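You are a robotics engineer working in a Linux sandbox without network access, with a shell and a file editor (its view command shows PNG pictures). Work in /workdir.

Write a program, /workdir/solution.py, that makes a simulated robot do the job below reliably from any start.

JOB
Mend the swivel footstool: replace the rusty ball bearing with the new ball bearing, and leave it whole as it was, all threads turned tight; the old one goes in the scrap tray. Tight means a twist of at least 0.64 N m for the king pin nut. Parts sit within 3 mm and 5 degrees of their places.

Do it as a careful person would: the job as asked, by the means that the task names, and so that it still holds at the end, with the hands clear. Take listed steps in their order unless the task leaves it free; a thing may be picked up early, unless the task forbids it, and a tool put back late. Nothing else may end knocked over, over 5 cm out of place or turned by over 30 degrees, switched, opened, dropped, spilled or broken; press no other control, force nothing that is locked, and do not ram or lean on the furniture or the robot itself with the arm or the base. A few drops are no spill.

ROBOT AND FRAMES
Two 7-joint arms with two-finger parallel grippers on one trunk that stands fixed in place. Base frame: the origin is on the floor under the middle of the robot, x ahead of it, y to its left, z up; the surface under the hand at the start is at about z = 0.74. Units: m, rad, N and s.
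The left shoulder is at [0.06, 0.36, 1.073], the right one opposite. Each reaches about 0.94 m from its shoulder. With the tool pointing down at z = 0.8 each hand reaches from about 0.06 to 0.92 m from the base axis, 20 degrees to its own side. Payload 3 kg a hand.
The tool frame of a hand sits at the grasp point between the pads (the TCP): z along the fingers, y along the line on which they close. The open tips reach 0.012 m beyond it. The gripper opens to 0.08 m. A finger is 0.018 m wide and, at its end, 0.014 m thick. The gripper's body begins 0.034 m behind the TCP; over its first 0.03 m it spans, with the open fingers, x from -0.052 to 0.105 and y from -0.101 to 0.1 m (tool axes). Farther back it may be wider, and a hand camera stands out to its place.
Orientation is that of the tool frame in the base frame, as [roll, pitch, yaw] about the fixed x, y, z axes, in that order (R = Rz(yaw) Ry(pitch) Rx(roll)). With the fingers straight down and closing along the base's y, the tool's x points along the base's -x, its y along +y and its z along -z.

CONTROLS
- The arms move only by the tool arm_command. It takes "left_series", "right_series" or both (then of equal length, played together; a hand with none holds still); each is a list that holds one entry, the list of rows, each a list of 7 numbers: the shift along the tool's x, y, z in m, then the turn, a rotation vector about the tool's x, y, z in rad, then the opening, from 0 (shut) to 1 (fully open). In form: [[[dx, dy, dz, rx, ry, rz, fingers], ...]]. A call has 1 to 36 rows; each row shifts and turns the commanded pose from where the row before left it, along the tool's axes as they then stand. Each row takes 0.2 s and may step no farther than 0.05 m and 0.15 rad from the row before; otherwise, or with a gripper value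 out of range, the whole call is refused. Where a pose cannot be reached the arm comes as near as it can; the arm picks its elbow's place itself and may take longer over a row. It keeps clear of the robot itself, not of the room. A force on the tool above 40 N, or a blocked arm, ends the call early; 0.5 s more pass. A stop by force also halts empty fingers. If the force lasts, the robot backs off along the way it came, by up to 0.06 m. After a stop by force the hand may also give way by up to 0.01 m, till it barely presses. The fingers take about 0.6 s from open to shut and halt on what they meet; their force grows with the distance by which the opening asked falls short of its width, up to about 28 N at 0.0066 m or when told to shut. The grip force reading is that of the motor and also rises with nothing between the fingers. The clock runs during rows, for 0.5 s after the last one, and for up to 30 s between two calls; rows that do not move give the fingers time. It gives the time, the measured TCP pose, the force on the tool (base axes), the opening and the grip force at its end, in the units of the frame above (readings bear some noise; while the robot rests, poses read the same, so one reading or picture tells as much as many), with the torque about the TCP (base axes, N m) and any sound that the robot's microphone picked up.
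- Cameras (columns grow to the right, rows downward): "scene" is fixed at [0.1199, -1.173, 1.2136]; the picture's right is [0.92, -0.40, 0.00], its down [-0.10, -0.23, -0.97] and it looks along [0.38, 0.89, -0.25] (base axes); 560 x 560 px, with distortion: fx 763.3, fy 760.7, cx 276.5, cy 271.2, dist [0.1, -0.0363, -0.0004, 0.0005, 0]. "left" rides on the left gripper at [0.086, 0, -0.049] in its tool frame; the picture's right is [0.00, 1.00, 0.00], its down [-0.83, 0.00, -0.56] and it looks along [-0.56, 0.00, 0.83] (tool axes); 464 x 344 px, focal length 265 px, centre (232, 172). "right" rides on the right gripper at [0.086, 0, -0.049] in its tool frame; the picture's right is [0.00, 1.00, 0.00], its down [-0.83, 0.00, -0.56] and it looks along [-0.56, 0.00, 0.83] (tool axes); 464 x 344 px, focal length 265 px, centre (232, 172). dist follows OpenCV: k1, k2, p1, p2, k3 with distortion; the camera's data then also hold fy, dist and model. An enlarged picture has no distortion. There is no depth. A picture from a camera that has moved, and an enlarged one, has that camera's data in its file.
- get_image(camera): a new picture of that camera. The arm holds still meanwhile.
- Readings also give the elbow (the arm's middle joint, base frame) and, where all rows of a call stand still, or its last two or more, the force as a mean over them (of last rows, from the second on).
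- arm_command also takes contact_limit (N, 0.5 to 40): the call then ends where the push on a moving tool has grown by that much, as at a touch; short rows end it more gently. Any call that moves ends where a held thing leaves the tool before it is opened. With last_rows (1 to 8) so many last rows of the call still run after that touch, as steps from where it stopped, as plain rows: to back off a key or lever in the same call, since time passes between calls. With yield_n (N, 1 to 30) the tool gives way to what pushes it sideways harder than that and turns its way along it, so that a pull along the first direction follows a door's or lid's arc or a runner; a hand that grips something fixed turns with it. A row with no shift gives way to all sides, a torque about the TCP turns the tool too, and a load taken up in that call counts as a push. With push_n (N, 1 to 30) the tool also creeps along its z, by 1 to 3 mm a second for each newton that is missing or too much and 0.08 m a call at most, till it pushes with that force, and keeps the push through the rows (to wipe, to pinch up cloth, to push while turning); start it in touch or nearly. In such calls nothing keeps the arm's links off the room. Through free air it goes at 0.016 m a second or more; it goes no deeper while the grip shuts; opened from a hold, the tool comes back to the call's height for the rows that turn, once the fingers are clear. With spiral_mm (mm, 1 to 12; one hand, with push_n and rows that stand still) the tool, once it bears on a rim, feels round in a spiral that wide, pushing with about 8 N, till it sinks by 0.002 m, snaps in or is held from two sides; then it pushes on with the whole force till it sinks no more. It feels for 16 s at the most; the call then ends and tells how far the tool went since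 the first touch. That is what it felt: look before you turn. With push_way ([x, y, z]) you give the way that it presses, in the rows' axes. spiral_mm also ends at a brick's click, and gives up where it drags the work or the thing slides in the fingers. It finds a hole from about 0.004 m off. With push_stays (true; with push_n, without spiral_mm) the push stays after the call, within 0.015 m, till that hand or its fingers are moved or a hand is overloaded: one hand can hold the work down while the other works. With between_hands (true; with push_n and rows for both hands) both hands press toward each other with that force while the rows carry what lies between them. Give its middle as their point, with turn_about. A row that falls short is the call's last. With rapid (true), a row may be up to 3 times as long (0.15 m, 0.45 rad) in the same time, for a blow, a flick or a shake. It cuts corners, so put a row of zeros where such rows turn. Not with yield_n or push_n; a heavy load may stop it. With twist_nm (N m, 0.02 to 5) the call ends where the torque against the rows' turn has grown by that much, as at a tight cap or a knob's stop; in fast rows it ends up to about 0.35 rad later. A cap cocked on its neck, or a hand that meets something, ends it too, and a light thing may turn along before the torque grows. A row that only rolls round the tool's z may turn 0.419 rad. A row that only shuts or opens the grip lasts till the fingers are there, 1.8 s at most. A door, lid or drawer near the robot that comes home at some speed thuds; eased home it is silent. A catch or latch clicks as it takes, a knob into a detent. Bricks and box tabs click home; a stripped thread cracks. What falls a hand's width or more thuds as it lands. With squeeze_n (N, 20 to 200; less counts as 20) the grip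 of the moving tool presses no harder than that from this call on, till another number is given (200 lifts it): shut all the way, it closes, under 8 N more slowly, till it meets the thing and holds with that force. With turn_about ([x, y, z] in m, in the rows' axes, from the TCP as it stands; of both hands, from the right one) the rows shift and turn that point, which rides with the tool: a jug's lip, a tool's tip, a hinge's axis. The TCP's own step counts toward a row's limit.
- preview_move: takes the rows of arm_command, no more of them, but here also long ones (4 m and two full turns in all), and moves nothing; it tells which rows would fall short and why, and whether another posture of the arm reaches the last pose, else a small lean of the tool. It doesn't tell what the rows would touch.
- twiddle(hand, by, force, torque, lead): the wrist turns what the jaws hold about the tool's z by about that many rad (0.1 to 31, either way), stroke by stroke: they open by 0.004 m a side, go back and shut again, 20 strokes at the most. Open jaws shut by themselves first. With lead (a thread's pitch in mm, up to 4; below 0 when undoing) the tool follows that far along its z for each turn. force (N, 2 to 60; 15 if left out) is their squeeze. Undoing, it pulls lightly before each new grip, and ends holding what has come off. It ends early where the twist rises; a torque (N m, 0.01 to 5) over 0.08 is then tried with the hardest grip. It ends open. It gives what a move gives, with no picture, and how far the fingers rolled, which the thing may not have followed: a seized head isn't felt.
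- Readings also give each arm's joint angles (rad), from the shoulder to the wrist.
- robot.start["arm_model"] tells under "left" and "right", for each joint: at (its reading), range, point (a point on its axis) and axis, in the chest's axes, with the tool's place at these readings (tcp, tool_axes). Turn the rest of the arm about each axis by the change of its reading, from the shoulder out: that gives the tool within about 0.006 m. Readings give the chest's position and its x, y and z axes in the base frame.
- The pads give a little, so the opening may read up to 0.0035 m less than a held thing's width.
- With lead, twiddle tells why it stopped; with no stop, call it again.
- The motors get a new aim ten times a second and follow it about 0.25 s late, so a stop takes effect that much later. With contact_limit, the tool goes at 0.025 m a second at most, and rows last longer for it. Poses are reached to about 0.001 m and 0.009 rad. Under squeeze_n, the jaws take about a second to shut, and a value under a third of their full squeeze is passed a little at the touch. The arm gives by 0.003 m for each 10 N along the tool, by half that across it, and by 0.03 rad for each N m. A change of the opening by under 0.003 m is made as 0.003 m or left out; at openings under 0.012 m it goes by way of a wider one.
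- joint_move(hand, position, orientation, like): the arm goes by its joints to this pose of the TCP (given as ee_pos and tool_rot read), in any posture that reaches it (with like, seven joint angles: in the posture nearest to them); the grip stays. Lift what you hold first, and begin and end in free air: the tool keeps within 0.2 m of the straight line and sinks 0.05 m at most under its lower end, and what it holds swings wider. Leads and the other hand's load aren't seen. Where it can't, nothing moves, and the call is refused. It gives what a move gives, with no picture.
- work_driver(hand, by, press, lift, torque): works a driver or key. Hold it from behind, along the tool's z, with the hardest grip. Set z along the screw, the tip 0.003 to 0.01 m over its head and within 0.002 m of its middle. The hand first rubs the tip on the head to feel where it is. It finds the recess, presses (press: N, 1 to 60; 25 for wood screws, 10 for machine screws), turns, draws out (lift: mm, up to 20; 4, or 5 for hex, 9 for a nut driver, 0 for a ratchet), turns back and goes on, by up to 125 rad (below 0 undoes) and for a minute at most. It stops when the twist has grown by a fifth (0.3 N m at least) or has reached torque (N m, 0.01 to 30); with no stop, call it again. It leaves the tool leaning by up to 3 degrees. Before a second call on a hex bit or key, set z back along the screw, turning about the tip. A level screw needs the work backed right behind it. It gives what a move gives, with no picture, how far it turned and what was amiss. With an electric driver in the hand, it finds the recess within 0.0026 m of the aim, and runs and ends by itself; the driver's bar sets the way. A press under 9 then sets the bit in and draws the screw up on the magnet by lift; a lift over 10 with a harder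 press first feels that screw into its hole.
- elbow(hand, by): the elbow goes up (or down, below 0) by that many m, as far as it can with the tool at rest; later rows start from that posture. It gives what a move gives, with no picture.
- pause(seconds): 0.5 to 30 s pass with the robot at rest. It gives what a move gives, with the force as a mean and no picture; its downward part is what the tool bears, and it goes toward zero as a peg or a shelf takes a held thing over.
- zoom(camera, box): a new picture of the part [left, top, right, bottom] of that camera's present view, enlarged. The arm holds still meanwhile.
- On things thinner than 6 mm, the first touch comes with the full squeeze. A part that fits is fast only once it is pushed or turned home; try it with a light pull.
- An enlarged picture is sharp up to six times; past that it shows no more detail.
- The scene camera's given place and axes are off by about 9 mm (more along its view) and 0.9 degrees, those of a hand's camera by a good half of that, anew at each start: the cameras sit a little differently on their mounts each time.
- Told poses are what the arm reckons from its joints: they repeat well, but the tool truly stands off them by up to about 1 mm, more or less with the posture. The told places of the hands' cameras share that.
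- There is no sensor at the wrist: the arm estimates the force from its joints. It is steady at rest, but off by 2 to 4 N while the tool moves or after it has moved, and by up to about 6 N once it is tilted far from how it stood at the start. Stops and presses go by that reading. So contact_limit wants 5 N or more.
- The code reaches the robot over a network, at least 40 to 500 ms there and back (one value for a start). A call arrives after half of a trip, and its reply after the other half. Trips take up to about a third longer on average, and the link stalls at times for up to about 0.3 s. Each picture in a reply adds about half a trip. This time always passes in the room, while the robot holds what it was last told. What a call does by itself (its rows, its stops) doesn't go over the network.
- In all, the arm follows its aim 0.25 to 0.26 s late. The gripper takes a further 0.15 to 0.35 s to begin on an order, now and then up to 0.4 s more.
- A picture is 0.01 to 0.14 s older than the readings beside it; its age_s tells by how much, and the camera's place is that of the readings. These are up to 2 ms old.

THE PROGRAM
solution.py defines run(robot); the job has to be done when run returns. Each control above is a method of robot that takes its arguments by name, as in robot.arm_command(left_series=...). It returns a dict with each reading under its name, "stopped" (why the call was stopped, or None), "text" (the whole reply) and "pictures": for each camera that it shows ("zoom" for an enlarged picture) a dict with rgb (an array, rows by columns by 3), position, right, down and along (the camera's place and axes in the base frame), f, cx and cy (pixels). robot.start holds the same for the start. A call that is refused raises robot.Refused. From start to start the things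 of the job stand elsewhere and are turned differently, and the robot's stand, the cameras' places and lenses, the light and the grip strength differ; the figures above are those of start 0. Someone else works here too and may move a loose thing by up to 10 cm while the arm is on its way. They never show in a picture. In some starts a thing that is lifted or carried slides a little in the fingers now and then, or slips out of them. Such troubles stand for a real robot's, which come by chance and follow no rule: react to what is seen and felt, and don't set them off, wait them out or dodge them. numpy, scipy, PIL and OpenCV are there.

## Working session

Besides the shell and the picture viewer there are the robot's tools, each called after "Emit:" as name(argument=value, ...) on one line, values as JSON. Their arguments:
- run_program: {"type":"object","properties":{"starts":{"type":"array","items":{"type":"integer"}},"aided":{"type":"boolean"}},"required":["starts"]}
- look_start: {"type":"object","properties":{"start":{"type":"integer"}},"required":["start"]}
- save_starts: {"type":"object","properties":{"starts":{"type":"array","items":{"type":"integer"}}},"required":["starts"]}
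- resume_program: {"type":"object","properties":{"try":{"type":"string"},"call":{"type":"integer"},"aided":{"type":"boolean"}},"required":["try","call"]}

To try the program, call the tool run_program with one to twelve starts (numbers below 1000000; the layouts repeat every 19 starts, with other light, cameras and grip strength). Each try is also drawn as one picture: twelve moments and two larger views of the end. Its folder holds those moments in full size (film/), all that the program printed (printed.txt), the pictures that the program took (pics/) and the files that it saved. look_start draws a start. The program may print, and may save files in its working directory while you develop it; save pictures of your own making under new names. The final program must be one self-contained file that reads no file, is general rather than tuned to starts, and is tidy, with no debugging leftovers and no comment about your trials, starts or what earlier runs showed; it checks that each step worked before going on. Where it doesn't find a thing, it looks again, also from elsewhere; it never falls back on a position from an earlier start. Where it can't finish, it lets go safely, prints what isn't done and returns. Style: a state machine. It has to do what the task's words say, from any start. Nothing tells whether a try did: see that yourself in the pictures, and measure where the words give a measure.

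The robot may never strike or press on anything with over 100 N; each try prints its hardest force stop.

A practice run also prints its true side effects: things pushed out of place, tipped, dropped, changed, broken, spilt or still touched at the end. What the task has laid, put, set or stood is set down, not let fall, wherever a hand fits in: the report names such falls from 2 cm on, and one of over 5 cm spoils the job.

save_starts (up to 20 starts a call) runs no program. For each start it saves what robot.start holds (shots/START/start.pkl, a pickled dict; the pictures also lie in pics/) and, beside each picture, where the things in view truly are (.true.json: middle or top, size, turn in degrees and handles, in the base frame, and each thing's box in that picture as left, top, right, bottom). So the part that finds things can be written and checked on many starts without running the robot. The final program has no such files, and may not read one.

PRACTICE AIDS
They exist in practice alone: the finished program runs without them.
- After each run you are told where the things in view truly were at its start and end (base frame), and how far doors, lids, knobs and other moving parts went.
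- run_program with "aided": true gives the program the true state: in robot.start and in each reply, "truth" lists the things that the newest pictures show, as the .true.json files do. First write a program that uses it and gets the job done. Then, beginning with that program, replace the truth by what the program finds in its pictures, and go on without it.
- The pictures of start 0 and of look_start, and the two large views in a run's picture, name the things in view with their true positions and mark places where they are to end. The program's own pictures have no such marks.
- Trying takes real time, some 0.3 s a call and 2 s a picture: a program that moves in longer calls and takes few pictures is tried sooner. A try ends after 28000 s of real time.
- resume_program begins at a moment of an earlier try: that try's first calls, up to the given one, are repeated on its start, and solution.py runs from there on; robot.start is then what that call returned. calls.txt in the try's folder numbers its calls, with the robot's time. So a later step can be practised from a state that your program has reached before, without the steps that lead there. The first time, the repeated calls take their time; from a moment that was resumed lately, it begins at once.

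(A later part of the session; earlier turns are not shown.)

```bash
cd /workdir; cat src/p6_job.py | sed -n 1,480p
```

```text
# ---------------------------------------------------------------- the job

PITCH = 0.0015
PRESS, PRESS_RADIUS = 34.0, 0.08
JAW_CLEAR, JAW_PLAY = 0.022, radians(2.4)
TRAY_FLOOR = 0.004
TWIST_AIM, TWIST_ENOUGH, TWIST_LOOSE = 1.25, 1.1, 0.4
MOST_VISITS = 30


class Job(Bench):
    """The states of the job. Each does its step, checks it and names the next one."""

    def __init__(self, robot):
        super().__init__(robot)
        self.mishaps = (Setback, robot.Refused, np.linalg.LinAlgError, cv2.error)
        self.interrupted = None
        self.failed_strokes = 0
        self.seat_on_base = 0.0
        self.nut_tight = False

    def run(self):
        state, visits = self.survey, Counter()
        state = _resume(self, state)  #dbg
        while state:
            _state(self, state)  #dbg
            if state not in (self.recover, self.tidy):
                self.interrupted = state
            visits[state] += 1
            try:
                if visits[state] > MOST_VISITS:
                    raise Stuck("it does not come right")
                state = state()
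            except self.mishaps as setback:
                log("SETBACK", setback, "" if isinstance(setback, Setback) else _tb.format_exc())  #dbg
                print(f"Trying again, since {setback}.")
                state = self.recover
            except Stuck as reason:
                log("STUCK", reason)  #dbg
                print(f"Leaving a step undone, since {reason}.")
                visits.clear()
                state = self.skip_step()

    # ---- the stool

    def over_pin(self, height, roll=0.0):
        return self.over(self.left, self.stool[:3, 3], height, roll)

    def seat_of(self, thing, yaw=0.0):
        """The pose of a part in its place on the stool."""
        return pose(*self.stool[:2, 3], self.stool[2, 3] + thing.seated, yaw)

    def is_seated(self, thing):
        return (thing.on_stool and thing.place is not None
                and abs(thing.place[2, 3] - self.seat_of(thing)[2, 3]) < 0.0022)

    def seat_yaw(self):
        """The seat's turn when it stands on the base as it did at first."""
        return yaw_of(self.base.place) + self.seat_on_base

    def follow_stool(self, axis):
        """Notes where the king pin, with all that is on it, now stands."""
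        self.stool[:2, 3] = axis[:2, 3]
        for thing in self.things:
            if thing.on_stool and thing.place is not None:
                thing.place[:2, 3] = axis[:2, 3]

    def sight_axis(self, thing, height=0.0, spread=UPRIGHT, heights=(0.0,)):
        """Finds the king pin, or the nut at about this height on it, from where the left hand is."""
        guess = raised(self.seat_of(thing), height)
        for reach in (0.004, 0.02):
            found = self.sight(self.left, thing, guess, reach, None, spread, None, heights)
            if found:
                thing.place = level(found.place)
                self.follow_stool(thing.place)
                return thing.place
        thing.lose(guess)
        raise Setback(f"the {thing.name} is not where it was")

    def sight_cross(self):
        """Notes how the cross, which swivels freely, stands on the stool; tells whether it was seen."""
        arm, cross = self.left, self.cross
        self.use(arm, self.over_pin(0.1))
        guess = self.seat_of(cross, yaw_of(cross.place))
        found = self.sight(arm, cross, guess, 0.006, 0.1) or self.sight(arm, cross, guess, 0.03, pi / 4)
        if found:
            cross.place = level(found.place)
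            if distance(cross.place, self.stool) > 0.003:
                self.follow_stool(cross.place)
        return bool(found)

    def confirm_cross(self):
        if not self.sight_cross():
            self.cross.lose(self.cross.place)
            raise Setback("the cross is not where it was")

    def sight_base(self):
        """Notes how the base's feet are turned, within an eighth of a turn of how they were."""
        arm, base = self.left, self.base
        guess = pose(*self.stool[:2, 3], TABLE + base.height, yaw_of(base.place))
        for roll in (0.0, -1.0, 1.0):
            self.use(arm, self.over_pin(0.15, roll) @ pose(-0.04))
            found = self.sight(arm, base, guess, 0.004, pi / 4, least=0.3)
            if found:
                base.place = level(found.place)
                return

    def swivel(self, yaw):
        """Grips the seat on the stool and swivels it, with the cross under it, to this turn."""
        arm, seat = self.left, self.seat
        turned = self.seat_of(seat, yaw)
        self.fetch(arm, seat, [turned], lift=False)
        arm.go(turned @ inverse(self.seat_of(seat, yaw_of(seat.place))) @ arm.aim)
        seat.place = level(arm.pose @ arm.held)
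        self.cross.place = self.seat_of(self.cross, yaw)

    # ---- states: taking stock

    def survey(self):
        """Maps the table and finds the stool, the spanner, the new bearing and the tray."""
        self.seat.on_stool = True
        for arm, lookout in self.lookouts:
            self.use(arm, lookout)
            for opening in (0.0, arm.FULL_OPENING):
                arm.set_fingers(opening)
                self.table.add(arm.look())
            if lookout[0, 3] > 0.6:
                for thing in [self.seat] if arm is self.left else [self.spanner, self.new, self.tray]:
                    if thing.place is None:
                        self.scan(arm, thing)
        for thing in (self.seat, self.new, self.spanner, self.tray):
            if thing.place is None:
                self.search(thing)
        return self.study_spanner

    def study_spanner(self):
        """Calibrates the right camera on the spanner."""
        self.calibrate(self.right, self.spanner, self.spanner.shape,
                       [(0, -0.02, 0.26), (-50, 0.0, 0.2), (30, 0.0, 0.2), (90, 0.02, 0.2), (150, 0.04, 0.2),
                        (60, 0.0, 0.27)], 0.0005)
        return self.study_seat

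    def study_seat(self):
        """Tells the seat's two ends apart by the corners of its slots, and calibrates the left camera on them."""
        seat, arm = self.seat, self.left
        self.use(arm, self.over(arm, seat.place[:3, 3], 0.17) @ pose(-0.02))
        view = arm.look(surroundings(SLOTS, seat.place, 0.02))
        fits = [locate(view, SLOTS, [seat.place @ pose(z=height, yaw=way + turn) for turn in (-0.08, 0, 0.08)
                                     for height in (-0.006, 0.006)], 0.02, 0.0012, ROUGHLY) for way in (0, pi)]
        log("seat ways", [(fmt(f.place), round(float(f.quality), 2)) for f in fits])  #dbg
        best = max(fits, key=lambda fit: fit.quality)
        if best.quality < SURE:
            seat.lose(seat.place)
            raise Setback("the seat is not where it was")
        seat.place = pose(*best.place[:2, 3], seat.place[2, 3], yaw_of(best.place))
        self.calibrate(arm, seat, SLOTS, [(0, -0.02, 0.17), (-70, 0.0, 0.08), (-150, 0.0, 0.08),
                                          (-100, -0.02, 0.17), (20, 0.0, 0.08), (95, 0.0, 0.08)], 0.0005)
        self.stool = raised(seat.place, -seat.seated)
        self.base.place = seat.place.copy()
        for thing in (self.nut, self.cross, self.ring, self.rusty, self.pin):
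            thing.on_stool, thing.place = True, self.seat_of(thing, yaw_of(seat.place))
        return self.lift_seat

    # ---- states: taking the stool apart

    def lift_seat(self):
        """Swivels the seat until an arm of the cross points at the right shoulder, lifts it off and lays it aside."""
        arm = self.left
        if self.seat.on_stool:
            toward = bearing_to(self.stool[:3, 3], self.right.shoulder)
            self.swivel(self.seat_yaw() + wrap(toward - self.seat_yaw(), pi / 2))
            self.lift(arm)
        if arm.load:
            self.put_aside(arm)
        return self.study_nut

    def study_nut(self):
        """Feels the height of the nut, refines the camera's mount on its sharp edges, and looks at the base.

        The mount also tells how near to its jaw the spanner must be held for the camera to see it.
        """
        arm, nut = self.left, self.nut
        arm.opening = 0.006
        self.use(arm, self.over_pin(0.05))
        self.sight_axis(nut, 0.0, LYING, (-0.002, 0.0, 0.002))
        arm.go(self.over_pin(TIPS + 0.008))
        touched = arm.feel((0, 0, -0.016), 6.0, 0.0015)
        felt = arm.pose[2, 3] - TIPS
        log("nut felt at", felt, "seen at", nut.place[2, 3])  #dbg
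        arm.go(self.over_pin(0.05))
        if not touched or abs(felt - nut.place[2, 3]) > 0.004:
            raise Setback("the nut is not felt where it is seen")
        nut.place[2, 3] = felt
        arm.opening = 0.05
        self.calibrate(arm, nut, NUT, [(0, 0.0, 0.03), (-90, 0.0, 0.03), (-180, 0.0, 0.03), (-150, 0.055, 0.03),
                                       (-60, 0.0, 0.13), (30, 0.055, 0.03), (90, 0.0, 0.03)], 0.0001)
        self.stool[2, 3] = nut.place[2, 3]
        self.follow_stool(nut.place)
        self.spanner.hold_at(max(self.spanner.grips[0][0, 3], arm.camera.place()[0, 3] - 0.005))
        seat_yaw = self.seat_yaw()
        self.sight_base()
        self.seat_on_base = seat_yaw - yaw_of(self.base.place)
        return self.loosen_nut

    def loosen_nut(self):
        """Works the spanner until the nut turns freely; where that cannot be told, the fingers try it."""
        if self.failed_strokes % 3 == 2:
            self.failed_strokes += 1
            return self.unscrew_nut
        swing, twist = self.work_spanner(radians(45), 3.0)
        if twist < TWIST_LOOSE or swing > radians(35):
            self.failed_strokes = 0
            return self.unscrew_nut
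        return self.loosen_nut

    def unscrew_nut(self):
        """Spins the loosened nut off with the fingers and lays it aside."""
        arm, nut = self.left, self.nut
        if arm.load is self.spanner:
            self.put_aside(arm)
        if nut.on_stool and not arm.load:
            before = self.fingers_round_nut(0.003)
            self.twiddle(-8.0 if before < 0.001 else -16.0)
            if arm.squeeze < 5 or abs(arm.width - nut.width) > 0.004:
                arm.go(raised(arm.aim, 0.02), 0.005)
                risen = self.nut_height(before + 0.002) > before + 0.001
                return self.unscrew_nut if risen or before > 0.001 else self.loosen_nut
            arm.load, arm.opening, arm.makeshift = nut, 0.0, False
            arm.held = pose(y=arm.midline) @ inverse(nut.grips[0])
        if nut.on_stool:
            self.lift(arm)
        if arm.load:
            self.put_aside(arm)
        self.failed_strokes = 0
        return self.strip_pin

    def strip_pin(self):
        """Takes the cross, the ring and the rusty bearing off the king pin, one at a time."""
        arm = self.left
        if not arm.load:
            thing = next((thing for thing in (self.cross, self.ring, self.rusty) if thing.on_stool), None)
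            if thing is None:
                return self.scrap_bearing
            self.fetch(arm, thing)
        elif arm.load.on_stool:
            self.lift(arm)
        if arm.load is self.rusty:
            return self.scrap_bearing
        self.put_aside(arm)
        return self.strip_pin

    def tray_places(self):
        """Places on the tray's floor, turned so that the fingers open along its length."""
        floor = raised(self.tray.place, TRAY_FLOOR + self.rusty.height - self.tray.height)
        return [floor @ pose(yaw=way + turn) for turn in (0, -0.3, 0.3) for way in (-pi / 2, pi / 2)]

    def is_scrapped(self):
        rusty, tray = self.rusty, self.tray
        if rusty.place is None or tray.place is None:
            return False
        x, y, z = (inverse(tray.place) @ rusty.place)[:3, 3]
        return abs(x) < 0.036 and abs(y) < 0.026 and z < -0.005 and tilt_of(rusty.place) < radians(10)

    def scrap_bearing(self):
        """Lays the rusty bearing in the scrap tray."""
        if self.is_scrapped():
            return self.stack_pin
        if self.tray.place is None:
            self.search(self.tray)
        arm, place = self.carrier(self.rusty, self.tray_places())
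        self.fetch(arm, self.rusty)
        self.use(arm, raised(place @ inverse(arm.held), 0.13))
        self.confirm(arm, self.tray)
        carrier, place = self.carrier(self.rusty, self.tray_places())
        if carrier is arm:
            self.set_down(arm, place)
        return self.scrap_bearing

    # ---- states: putting it together

    def stack_pin(self):
        """Puts the new bearing, the ring and the cross on the king pin, one at a time."""
        arm = self.left
        thing = next((thing for thing in (self.new, self.ring, self.cross) if not self.is_seated(thing)), None)
        if thing is None:
            return self.start_nut
        if thing is self.cross:
            yaw = yaw_of(thing.home)
            self.fetch(arm, thing, [self.seat_of(thing, yaw)])
        else:
            self.fetch(arm, thing)
            yaw = yaw_of(self.over_pin(0.0) @ arm.held)
        self.line_up(yaw)
        self.lower_into_place(self.seat_of(thing, yaw), thing.height - thing.seated)
        thing.on_stool = True
        self.release(arm)
        self.confirm(arm, thing)
        if not self.is_seated(thing):
            raise Setback(f"the {thing.name} does not sit in its place")
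        return self.stack_pin

    def line_up(self, yaw):
        """Brings the part in hand over the king pin, and looks at both."""
        arm = self.left
        self.use(arm, pose(*self.stool[:2, 3], self.stool[2, 3] + 0.06, yaw) @ inverse(arm.held))
        if not self.check_grip(arm) or tilt_of(arm.held) > radians(8):
            self.put_aside(arm)
            raise Setback("the part sits badly in the fingers")
        self.sight_axis(self.pin)

    def lower_into_place(self, place, depth):
        """Lowers the part in hand by this depth, over the king pin or into the cross's holes."""
        arm, thing = self.left, self.left.load
        hand = place @ inverse(arm.held)
        arm.go(raised(hand, depth + 0.01))
        arm.settle(raised(hand, depth + 0.003))
        spirals = [3.0, 5.0]
        for _ in range(8):
            before = arm.pose[2, 3]
            touched = arm.feel_to(hand[2, 3] - 0.007, 8.0)
            blocked = before - arm.pose[2, 3] < 0.0006
            log("inserted", touched, np.round(1000 * (arm.pose - hand)[:3, 3], 1), arm.force)  #dbg
            if touched and arm.pose[2, 3] < hand[2, 3] + (0.003 if blocked else 0.0015):
                return
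            if not touched or (blocked and not spirals):
                break
            if blocked:
                arm.play([arm.aim] * 2, push_n=8.0, spiral_mm=spirals.pop(0))
                log("spiral", fmt(arm.pose), DBG.reply["stopped"])  #dbg
        arm.go(raised(arm.aim, hand[2, 3] + depth + 0.01 - arm.pose[2, 3]), 0.004)
        self.put_aside(arm)
        raise Setback(f"the {thing.name} does not go into its place")

    def start_nut(self):
        """Sets the nut on the king pin and turns it until the thread holds it."""
        arm, nut = self.left, self.nut
        if nut.on_stool:
            if arm.load:
                self.release(arm)
            return self.run_nut_down
        self.fetch(arm, nut)
        if not self.is_seated(self.cross):
            return self.stack_pin
        yaw = yaw_of(self.over_pin(0.0, radians(105)) @ arm.held)
        self.line_up(yaw)
        hand = raised(self.seat_of(nut, yaw), nut.height) @ inverse(arm.held)
        arm.go(raised(hand, 0.01))
        arm.settle(raised(hand, 0.003))
        nut.on_stool = arm.feel_to(hand[2, 3] - 0.007)
        log("nut on pin", nut.on_stool, np.round(1000 * (arm.pose - hand)[:3, 3], 1), arm.force)  #dbg
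        if nut.on_stool:
            start = arm.aim @ arm.held
            arm.play([raised(start @ pose(yaw=-angle), -0.002 - PITCH * angle / (2 * pi)) @ inverse(arm.held)
                      for angle in np.linspace(0, radians(300), 40)])
            log("turned", fmt(start), fmt(arm.pose @ arm.held), arm.force, arm.torque)  #dbg
            arm.go(arm.pose)
            nut.on_stool = arm.feel((0, 0, 0.005), 6.0, 0.001)
        if not nut.on_stool:
            arm.go(raised(arm.aim, 0.02))
            raise Setback("the thread has not taken the nut")
        log("pulled", fmt(arm.pose @ arm.held))  #dbg
        return self.start_nut

    def run_nut_down(self):
        """Spins the nut down with the fingers until it sits."""
        arm, nut = self.left, self.nut
        if not nut.on_stool:
            return self.start_nut
        before = self.fingers_round_nut(0.0)
        stopped = self.twiddle(min(16.0, 2 * pi * max(before, 0.0) / PITCH + 2.0), torque=0.15)
        arm.go(raised(arm.aim, 0.02), 0.005)
        after = self.nut_height(max(0.0, before - 0.003))
        return self.tighten_nut if stopped and after < 0.001 else self.run_nut_down

    def tighten_nut(self):
        """Works the spanner until the twist is well over what is asked."""
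        _, twist = self.work_spanner(radians(-50), TWIST_AIM)
        self.nut_tight = twist >= TWIST_ENOUGH
        return self.return_spanner if self.nut_tight else self.tighten_nut

    def is_returned(self):
        spanner = self.spanner
        return spanner.place is not None and (spanner.home is None or (
            distance(spanner.place, spanner.home) < 0.025
            and abs(wrap(yaw_of(spanner.place) - yaw_of(spanner.home))) < radians(12)))

    def return_spanner(self):
        """Lays the spanner back where it was taken from."""
        spanner = self.spanner
        if self.is_returned():
            return self.fit_seat
        home = pose(*spanner.home[:2, 3], TABLE + spanner.height, yaw_of(spanner.home))
        arm, place = self.carrier(spanner, [home])
        self.fetch(arm, spanner, [place])
        self.set_down(arm, place)
        return self.return_spanner

    def fit_seat(self):
        """Lowers the seat's pegs into the cross."""
        arm, seat = self.left, self.seat
        if self.is_seated(seat):
            return self.swivel_seat
        if seat.on_stool:
            self.fetch(arm, seat)
        if arm.load:
            self.put_aside(arm)
        self.nut_height(0.0)
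        self.sight_base()
        self.confirm_cross()
        yaw = yaw_of(self.cross.home) + wrap(yaw_of(self.cross.place) - yaw_of(self.cross.home), pi / 2)
        place = pose(*self.cross.place[:2, 3], self.seat_of(seat)[2, 3], yaw)
        self.fetch(arm, seat, [place, self.seat_of(seat, self.seat_yaw())])
        self.use(arm, raised(place @ inverse(arm.held), 0.04))
        self.check_grip(arm)
        self.lower_into_place(place, 0.012)
        seat.place, seat.on_stool = level(arm.pose @ arm.held), True
        return self.swivel_seat

    def swivel_seat(self):
        """Swivels the seat back to how it stood, lets go and looks whether it sits."""
        arm, seat = self.left, self.seat
        if not arm.load and not self.is_seated(seat):
            return self.fit_seat
        if not arm.load and abs(wrap(yaw_of(seat.place) - self.seat_yaw())) < radians(2.5):
            return self.finish
        self.swivel(self.seat_yaw())
        self.release(arm)
        self.confirm(arm, seat)
        return self.swivel_seat

    def finish(self):
        """Lays down whatever is still in hand, takes the hands clear and tells how the job stands."""
        with suppress(*self.mishaps):
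            self.leave_stool()
        for arm, step in product(self.arms, (self.let_go, self.park)):
            with suppress(*self.mishaps):
                step(arm)
        steps = {"the rusty bearing is not in the tray": self.is_scrapped(),
                 "the new bearing is not in the stool": self.new.on_stool,
                 "the nut is not tightened": self.nut_tight,
                 "the spanner is not back in its place": self.is_returned(),
                 "the seat is not back on": self.nut_tight and self.is_seated(self.seat)}
        undone = [text for text, done in steps.items() if not done]
        print("Not done: " + "; ".join(undone) + "." if undone else "The footstool is mended.")
        log("FINISH", undone)  #dbg
        return None

    # ---- the spanner

    def steadying_pose(self):
        """Where the right hand's fingertips rest on the cross."""
        arm, cross = self.right, self.cross.place
        toward = bearing_to(cross[:3, 3], arm.shoulder)
        way = toward + wrap(yaw_of(cross) - toward, pi / 2)
        point = transform(pose(*cross[:3, 3], way), (PRESS_RADIUS, 0, 0.015))
        hands = [self.over(arm, point, 0.0) @ pose(pitch=-radians(lean)) for lean in (38, 45, 52)]
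        return next((hand for hand in hands if arm.stretch(hand) < 0.69), hands[-1])

    def spanner_hand(self, side, swing=0.0, back=0.0, up=0.0):
        """The hand's pose with the jaw on one of the nut's six sides, swung round it, drawn back or lifted."""
        jaw = self.nut.place @ pose(z=up, yaw=pi / 6 + side * pi / 3 + swing) @ pose(-back)
        return jaw @ pose(yaw=-self.spanner.jaw_turn, pitch=radians(0.5)) @ inverse(self.left.held)

    def plan_stroke(self, swing):
        """The side of the nut to work from, and how much of the swing the arms allow from there.

        A stroke is best when it is long enough, and pushes the stool along the steadied arm of the cross.
        Only where there is no such stroke is the arm taken to the very end of its reach.
        """
        arm, nut = self.left, self.nut.place[:3, 3]
        steadied = bearing_to(nut, self.steadying_pose()[:3, 3])
        hardest = radians(10 if swing > 0 else 28)

        def handle(side, angle):
            return wrap(bearing_to(nut, self.spanner_hand(side, angle)[:3, 3]) - steadied - pi)

        def possible(side, angle, stretch, margin):
            hands = [self.spanner_hand(side, angle, back) for back in (0.0, JAW_CLEAR)]
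            return -radians(52) < handle(side, angle) < radians(85) and all(
                arm.reaches(hand, stretch, margin) and arm.roll(hand) > arm.roll_range[0] for hand in hands)
```

```bash
cd /workdir; cat src/p6_job.py | sed -n 480,770p
```

```text
                arm.reaches(hand, stretch, margin) and arm.roll(hand) > arm.roll_range[0] for hand in hands)

        for least, *limits in ((radians(12), 0.71, 0.0), (radians(5), 0.716, -0.2)):
            strokes = []
            for side in range(6):
                *_, end = 0.0, *takewhile(lambda angle: possible(side, angle, *limits), np.linspace(0, swing, 26))
                if abs(end) > least:
                    peak = handle(side, np.clip(end, -hardest, hardest))
                    strokes.append((min(abs(end), radians(20)) * (1 + 0.6 * abs(math.sin(peak))), side, end))
            log("strokes", [(round(math.degrees(handle(s[1], 0))), round(math.degrees(s[2]))) for s in sorted(strokes, reverse=True)], "failed", self.failed_strokes)  #dbg
            if strokes:
                return sorted(strokes, reverse=True)[self.failed_strokes % len(strokes)][1:]
        raise Stuck("the spanner cannot be brought to the nut")

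    def sight_nut(self, side):
        """Looks at the nut past the spanner in hand, from near where the jaw will go on."""
        arm, hand = self.left, self.spanner_hand(side, up=0.03)
        self.use(arm, min((hand @ pose(-0.03, aside) for aside in (-0.032, 0.032)), key=arm.stretch))
        self.sight_axis(self.nut, self.nut.place[2, 3] - self.stool[2, 3], LYING)

    def ready_spanner(self, swing):
        """Brings the spanner over the nut; gives the side to work from and the swing that it allows."""
        arm, spanner = self.left, self.spanner
        if arm.load is None:
            self.confirm_cross()
        self.fetch(arm, spanner)
        _checkpoint(self)  #dbg
        arm.rise_to(self.safe_height(arm))
        if not self.check_grip(arm) or tilt_of(arm.held) > radians(10):
            spanner.balance(arm.held[2, 0])
            self.put_aside(arm)
            raise Setback("the spanner sits badly in the fingers")
        self.sight_nut(self.plan_stroke(swing)[0])
        return self.plan_stroke(swing)

    def seat_jaw(self, side):
        """Slides the jaw onto the nut, weaving a little so that it does not catch on the corners."""
        arm = self.left
        self.travel(arm, self.spanner_hand(side, 0, JAW_CLEAR + 0.002, 0.015))
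        self.check_grip(arm)
        arm.settle(self.spanner_hand(side, 0, JAW_CLEAR + 0.002, 0.004), 0.001)
        arm.settle(self.spanner_hand(side, 0, JAW_CLEAR), 0.0005)
        ahead = (self.spanner_hand(side) - self.spanner_hand(side, 0, 1.0))[:3, 3]
        across = np.cross([0, 0, 1], ahead)

        def missing():
            return (self.spanner_hand(side) - arm.pose)[:3, 3] @ ahead

        for sway in (0.0016, 0.0022, 0.0028):
            start, rest = arm.aim, missing() - 0.004
            arm.play([pose(*(ahead * rest * k / 48 + across * sway * math.sin(k * pi / 2))) @ start
                      for k in range(1, 49)], contact_limit=10.0)
            log("weave %.1f" % (1000 * missing()), arm.force)  #dbg
            if missing() < 0.006:
                break
            arm.settle(self.spanner_hand(side, 0, JAW_CLEAR), 0.0005)
        for _ in range(2):
            if missing() > 0.0015:
                arm.feel(ahead * (missing() - 0.0003), 8.0)
        log("jaw in %.1f" % (1000 * missing()), arm.force)  #dbg

    def sight_jaw(self):
        """Where the spanner's jaw is, by a look at how it sits in the fingers."""
        arm = self.left
        held = self.sight_load(arm)
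        if held is None:
            raise Setback("the spanner's jaw is not to be seen")
        return arm.pose @ held @ pose(yaw=self.spanner.jaw_turn)

    def is_round_nut(self, jaw):
        """Tells whether the nut is well inside a jaw at this pose, and square with it."""
        jaw = inverse(self.nut.place) @ jaw
        log("jaw offset", 1000 * jaw[:3, 3], "turn %.1f" % math.degrees(wrap(yaw_of(jaw) - pi / 6, pi / 3)))  #dbg
        return (np.linalg.norm(jaw[:2, 3]) < 0.004 and abs(jaw[2, 3]) < 0.005
                and abs(wrap(yaw_of(jaw) - pi / 6, pi / 3)) < radians(10))

    def follow_jaw(self, jaw):
        """Notes how far the stool has slid with the jaw, while an arm of its cross stayed under the right hand."""
        pressed = self.right.pose[:3, 3]
        turn = bearing_to(jaw[:3, 3], pressed) - bearing_to(self.stool[:3, 3], pressed)
        log("slid", 1000 * (jaw - self.stool)[:2, 3])  #dbg
        self.cross.place = self.cross.place @ pose(yaw=turn)
        self.follow_stool(jaw)

    def round_nut(self, angle, hand):
        """This pose of the hand, swung round the nut."""
        axis = pose(*self.nut.place[:3, 3])
        return axis @ pose(yaw=angle) @ inverse(axis) @ hand

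    def draw_jaw(self, way):
        """Draws the jaw right off the nut before lifting it, since it would bind if it tilted.

        Where it binds all the same, it is rocked a little, first against the way of the stroke.
        """
        arm = self.left
        jaw = level(arm.pose @ arm.held) @ pose(yaw=self.spanner.jaw_turn)
        near, far = (pose(*(-back * jaw[:3, 0])) @ arm.aim for back in (JAW_CLEAR, JAW_CLEAR + 0.01))
        clear = far if arm.reaches(far, 0.712, -0.1) else near
        for rock in way * np.array([-0.025, 0.05, -0.07, 0.09, -0.045]):
            if not arm.play(arm.route(clear, 0.002), contact_limit=8.0):
                break
            log("BINDS", fmt(arm.pose), fmt(clear), arm.force)  #dbg
            arm.play([self.round_nut(rock, arm.aim)])
            clear = self.round_nut(rock, clear)
        else:
            arm.play(arm.route(clear, 0.002))
        log("drawn", arm.force)  #dbg
        arm.go(raised(arm.aim, 0.03), 0.005)

    def stand_off(self, hand):
        """Where the right hand stands upright, clear of the left one, before and after it presses at this pose."""
        return self.right.drawn_in(level(hand) @ pose(-0.15, z=0.07))

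    def steady_stool(self, swing):
        """Presses on the cross with the right hand, down and against the push that the spanner will give."""
        arm, hand = self.right, self.steadying_pose()
        arm.opening = 0.005
        self.travel(arm, self.stand_off(hand))
        arm.go(raised(hand, 0.008), 0.025)
        for _ in range(2):
            touched = arm.feel_to(hand[2, 3] - 0.014)
            if arm.pose[2, 3] < hand[2, 3] + 0.003:
                break
        log("steady", touched, fmt(arm.pose), fmt(hand), arm.stretch(hand))  #dbg
        if not touched:
            raise Setback("the right hand missed the cross")
        axis = self.nut.place[:3, 3]
        outward = pose(yaw=bearing_to(axis, hand[:3, 3]))[:3, 0]
        push = pose(yaw=bearing_to(axis, self.left.pose[:3, 3]) + math.copysign(pi / 2, swing) + swing / 4)[:3, 0]
        wanted = np.r_[arm.force[:2], PRESS] + 9.0 * (push @ outward) * outward
        for share in (0.7, 0.8, 1.0):
            lack = share * (wanted - arm.force)
            arm.go(pose(*(-(lack @ outward) * outward / 3000 - [0, 0, lack[2] / 1700])) @ arm.aim, 0.002)
            log("press", arm.force, wanted, fmt(arm.pose), fmt(arm.aim))  #dbg

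    def leave_stool(self):
        arm = self.right
        if (self.stool is not None and not arm.load and distance(arm.pose, self.stool) < 0.12
                and arm.pose[2, 3] > PIN_TOP - 0.02 and tilt_of(arm.pose) > radians(30)):
            arm.go(raised(arm.pose, 0.01), 0.004)
            arm.go(self.stand_off(arm.aim), 0.025)

    def swing_spanner(self, swing, limit):
        """Swings the spanner round the nut and eases off again; gives the angle and the twist at the stroke's end.

        The stroke ends early where the twist reaches the limit, the shank prises the fingers apart, or the arm
        can go no farther.
        """
        arm = self.left
        start, way = arm.aim, np.sign(swing)
        arm.play([start] * 2)
        force, torque, width = arm.force, arm.torque, arm.width
        twists, angle = [0.0], 0.0
        widths = []  #dbg
        while angle < abs(swing) and np.mean(twists[-2:]) < limit and arm.width < width + 0.0015:
            angle = min(abs(swing), angle + (0.03 if twists[-1] > limit - 0.4 else 0.06))
            if arm.play([self.round_nut(way * angle, start)]):
                raise Setback("the spanner's stroke was stopped")
            if arm.hindered:
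                break
            moment = arm.torque - torque + np.cross((arm.pose - self.nut.place)[:3, 3], arm.force - force)
            twists.append(-way * moment[2])
            widths.append(1000 * (arm.width - width))  #dbg
        log("twists", np.array(twists), "to %.1f°" % math.degrees(angle), "right", self.right.force, "widths", np.array(widths))  #dbg
        eased = self.round_nut(-way * (JAW_PLAY + 0.025 * max(twists[-1], 0.0)), arm.pose)
        arm.go(eased @ pose(yaw=-way * (arm.width - width) / self.spanner.width), 0.003)
        log("eased", arm.width, arm.force - force, arm.torque - torque)  #dbg
        return angle, np.mean(twists[-2:])

    def work_spanner(self, swing, limit):
        """One stroke of the spanner on the steadied stool; gives its angle and the twist at its end."""
        side, allowed = self.ready_spanner(swing)
        self.failed_strokes += 1
        try:
            self.seat_jaw(side)
            if not self.is_round_nut(self.sight_jaw()):
                raise Setback("the jaw did not go onto the nut")
            self.steady_stool(swing)
            angle, twist = self.swing_spanner(allowed, limit)
            jaw = self.sight_jaw()
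            self.follow_jaw(jaw)
        finally:
            if self.left.load:
                self.draw_jaw(np.sign(swing))
        self.leave_stool()
        if swing < 0:
            self.sight_nut(side)
            if not self.is_round_nut(jaw):
                raise Setback("the jaw came off the nut")
        if angle >= abs(allowed):
            self.failed_strokes = 0
        return angle, twist

    # ---- the nut between the fingers

    def twiddle(self, turn, **options):
        arm = self.left
        reply = self.robot.twiddle(hand=arm.side, by=turn, lead=math.copysign(PITCH * 1000, turn), force=20, **options)
        arm.take_reply(reply)
        arm.aim, arm.opening = arm.pose, arm.width
        log("twiddle", turn, fmt(arm.pose), arm.width, arm.squeeze, reply["stopped"], reply.get("fingers rolled"), reply.get("strokes"))  #dbg
        return reply["stopped"]

    def nut_height(self, expected):
        """Measures how far the nut stands over its seat on the king pin."""
        arm, nut = self.left, self.nut
        arm.opening = nut.width + 0.012
        self.use(arm, self.over_pin(0.045))
        return self.sight_axis(nut, expected, LYING, np.arange(-0.004, 0.0041, 0.002))[2, 3] - self.stool[2, 3]

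    def fingers_round_nut(self, deeper):
        """Lowers the open fingers round the nut, deeper if there is room; gives its height over its seat."""
        arm, nut = self.left, self.nut
        height = self.nut_height(nut.place[2, 3] - self.stool[2, 3])
        plan = self.plan_grip(arm, nut, nut.grips)
        if not plan:
            raise Stuck("the nut is out of reach")
        self.lower_fingers(arm, nut, raised(arm.gripping(*plan), -np.clip(height, 0.0, deeper)), 0.013)
        return height

    # ---- states: when things go wrong

    def recover(self):
        """Takes empty hands clear and finds what has gone missing."""
        self.leave_stool()
        for arm in self.arms:
            if not arm.load and arm.pose[2, 3] < 0.93:
                arm.set_fingers(max(arm.opening, arm.width + 0.012))
                arm.go(raised(arm.aim, 0.03), 0.008)
        for thing in self.things:
            missing = thing.place is None and thing.last_seen is not None and not self.holder(thing)
            if missing and not self.lies_on_stool(thing):
                self.search(thing)
                if thing.on_stool and self.stool is not None:
                    self.follow_stool(thing.place)
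        if self.is_seated(self.cross) and not self.seat.on_stool and not self.left.load:
            self.sight_cross()
        return self.tidy

    def lies_on_stool(self, thing):
        """Looks whether a part that went missing over the stool has come to rest on the king pin."""
        if self.stool is None or thing.seated is None or distance(thing.last_seen, self.stool) > 0.05:
            return False
        arm = self.left
        if not arm.load:
            arm.opening = arm.FULL_OPENING
        self.use(arm, self.over_pin(thing.seated + thing.standoff + 0.04))
        found = self.sight(arm, thing, self.seat_of(thing), 0.006, None, ROUGHLY, None, (0.0, 0.004, 0.008, 0.012))
        if (found and distance(found.place, self.stool) < 0.004 and tilt_of(found.place) < radians(3)
                and found.place[2, 3] > self.seat_of(thing)[2, 3] - 0.003):
            thing.place, thing.on_stool = level(found.place), True
        return thing.place is not None

    def tidy(self):
        """Takes up a fallen thing that leans on or lies over another; then goes back to the interrupted state."""
        thing = next((thing for thing in self.lying() if thing.grips and self.is_askew(thing)
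                      and not (thing is self.rusty and self.is_scrapped())), None)
        if thing is None:
            return self.interrupted
        for arm in self.arms:
            if arm.load:
                self.put_aside(arm)
        self.pick_up(self.left, thing)
        for arm in self.arms:
            if arm.load:
                self.put_aside(arm, self.left)
        return self.recover

    def skip_step(self):
        """The state after a step that is left undone: the next one if the stool can be made whole without it."""
        for thing in self.things:
            thing.last_seen = None
        return {self.scrap_bearing: self.stack_pin,
                self.return_spanner: self.fit_seat}.get(self.interrupted, self.finish)

    def let_go(self, arm):
        """Lays down the thing in hand: on a free spot if that can be done, and else where it is."""
        if arm.load and not arm.load.on_stool:
            with suppress(Stuck, *self.mishaps):
                self.put_aside(arm)
        if arm.load:
            arm.feel_to(TABLE + TIPS + TIP_GAP)
            self.release(arm)


def run(robot):
    Job(robot).run()
```

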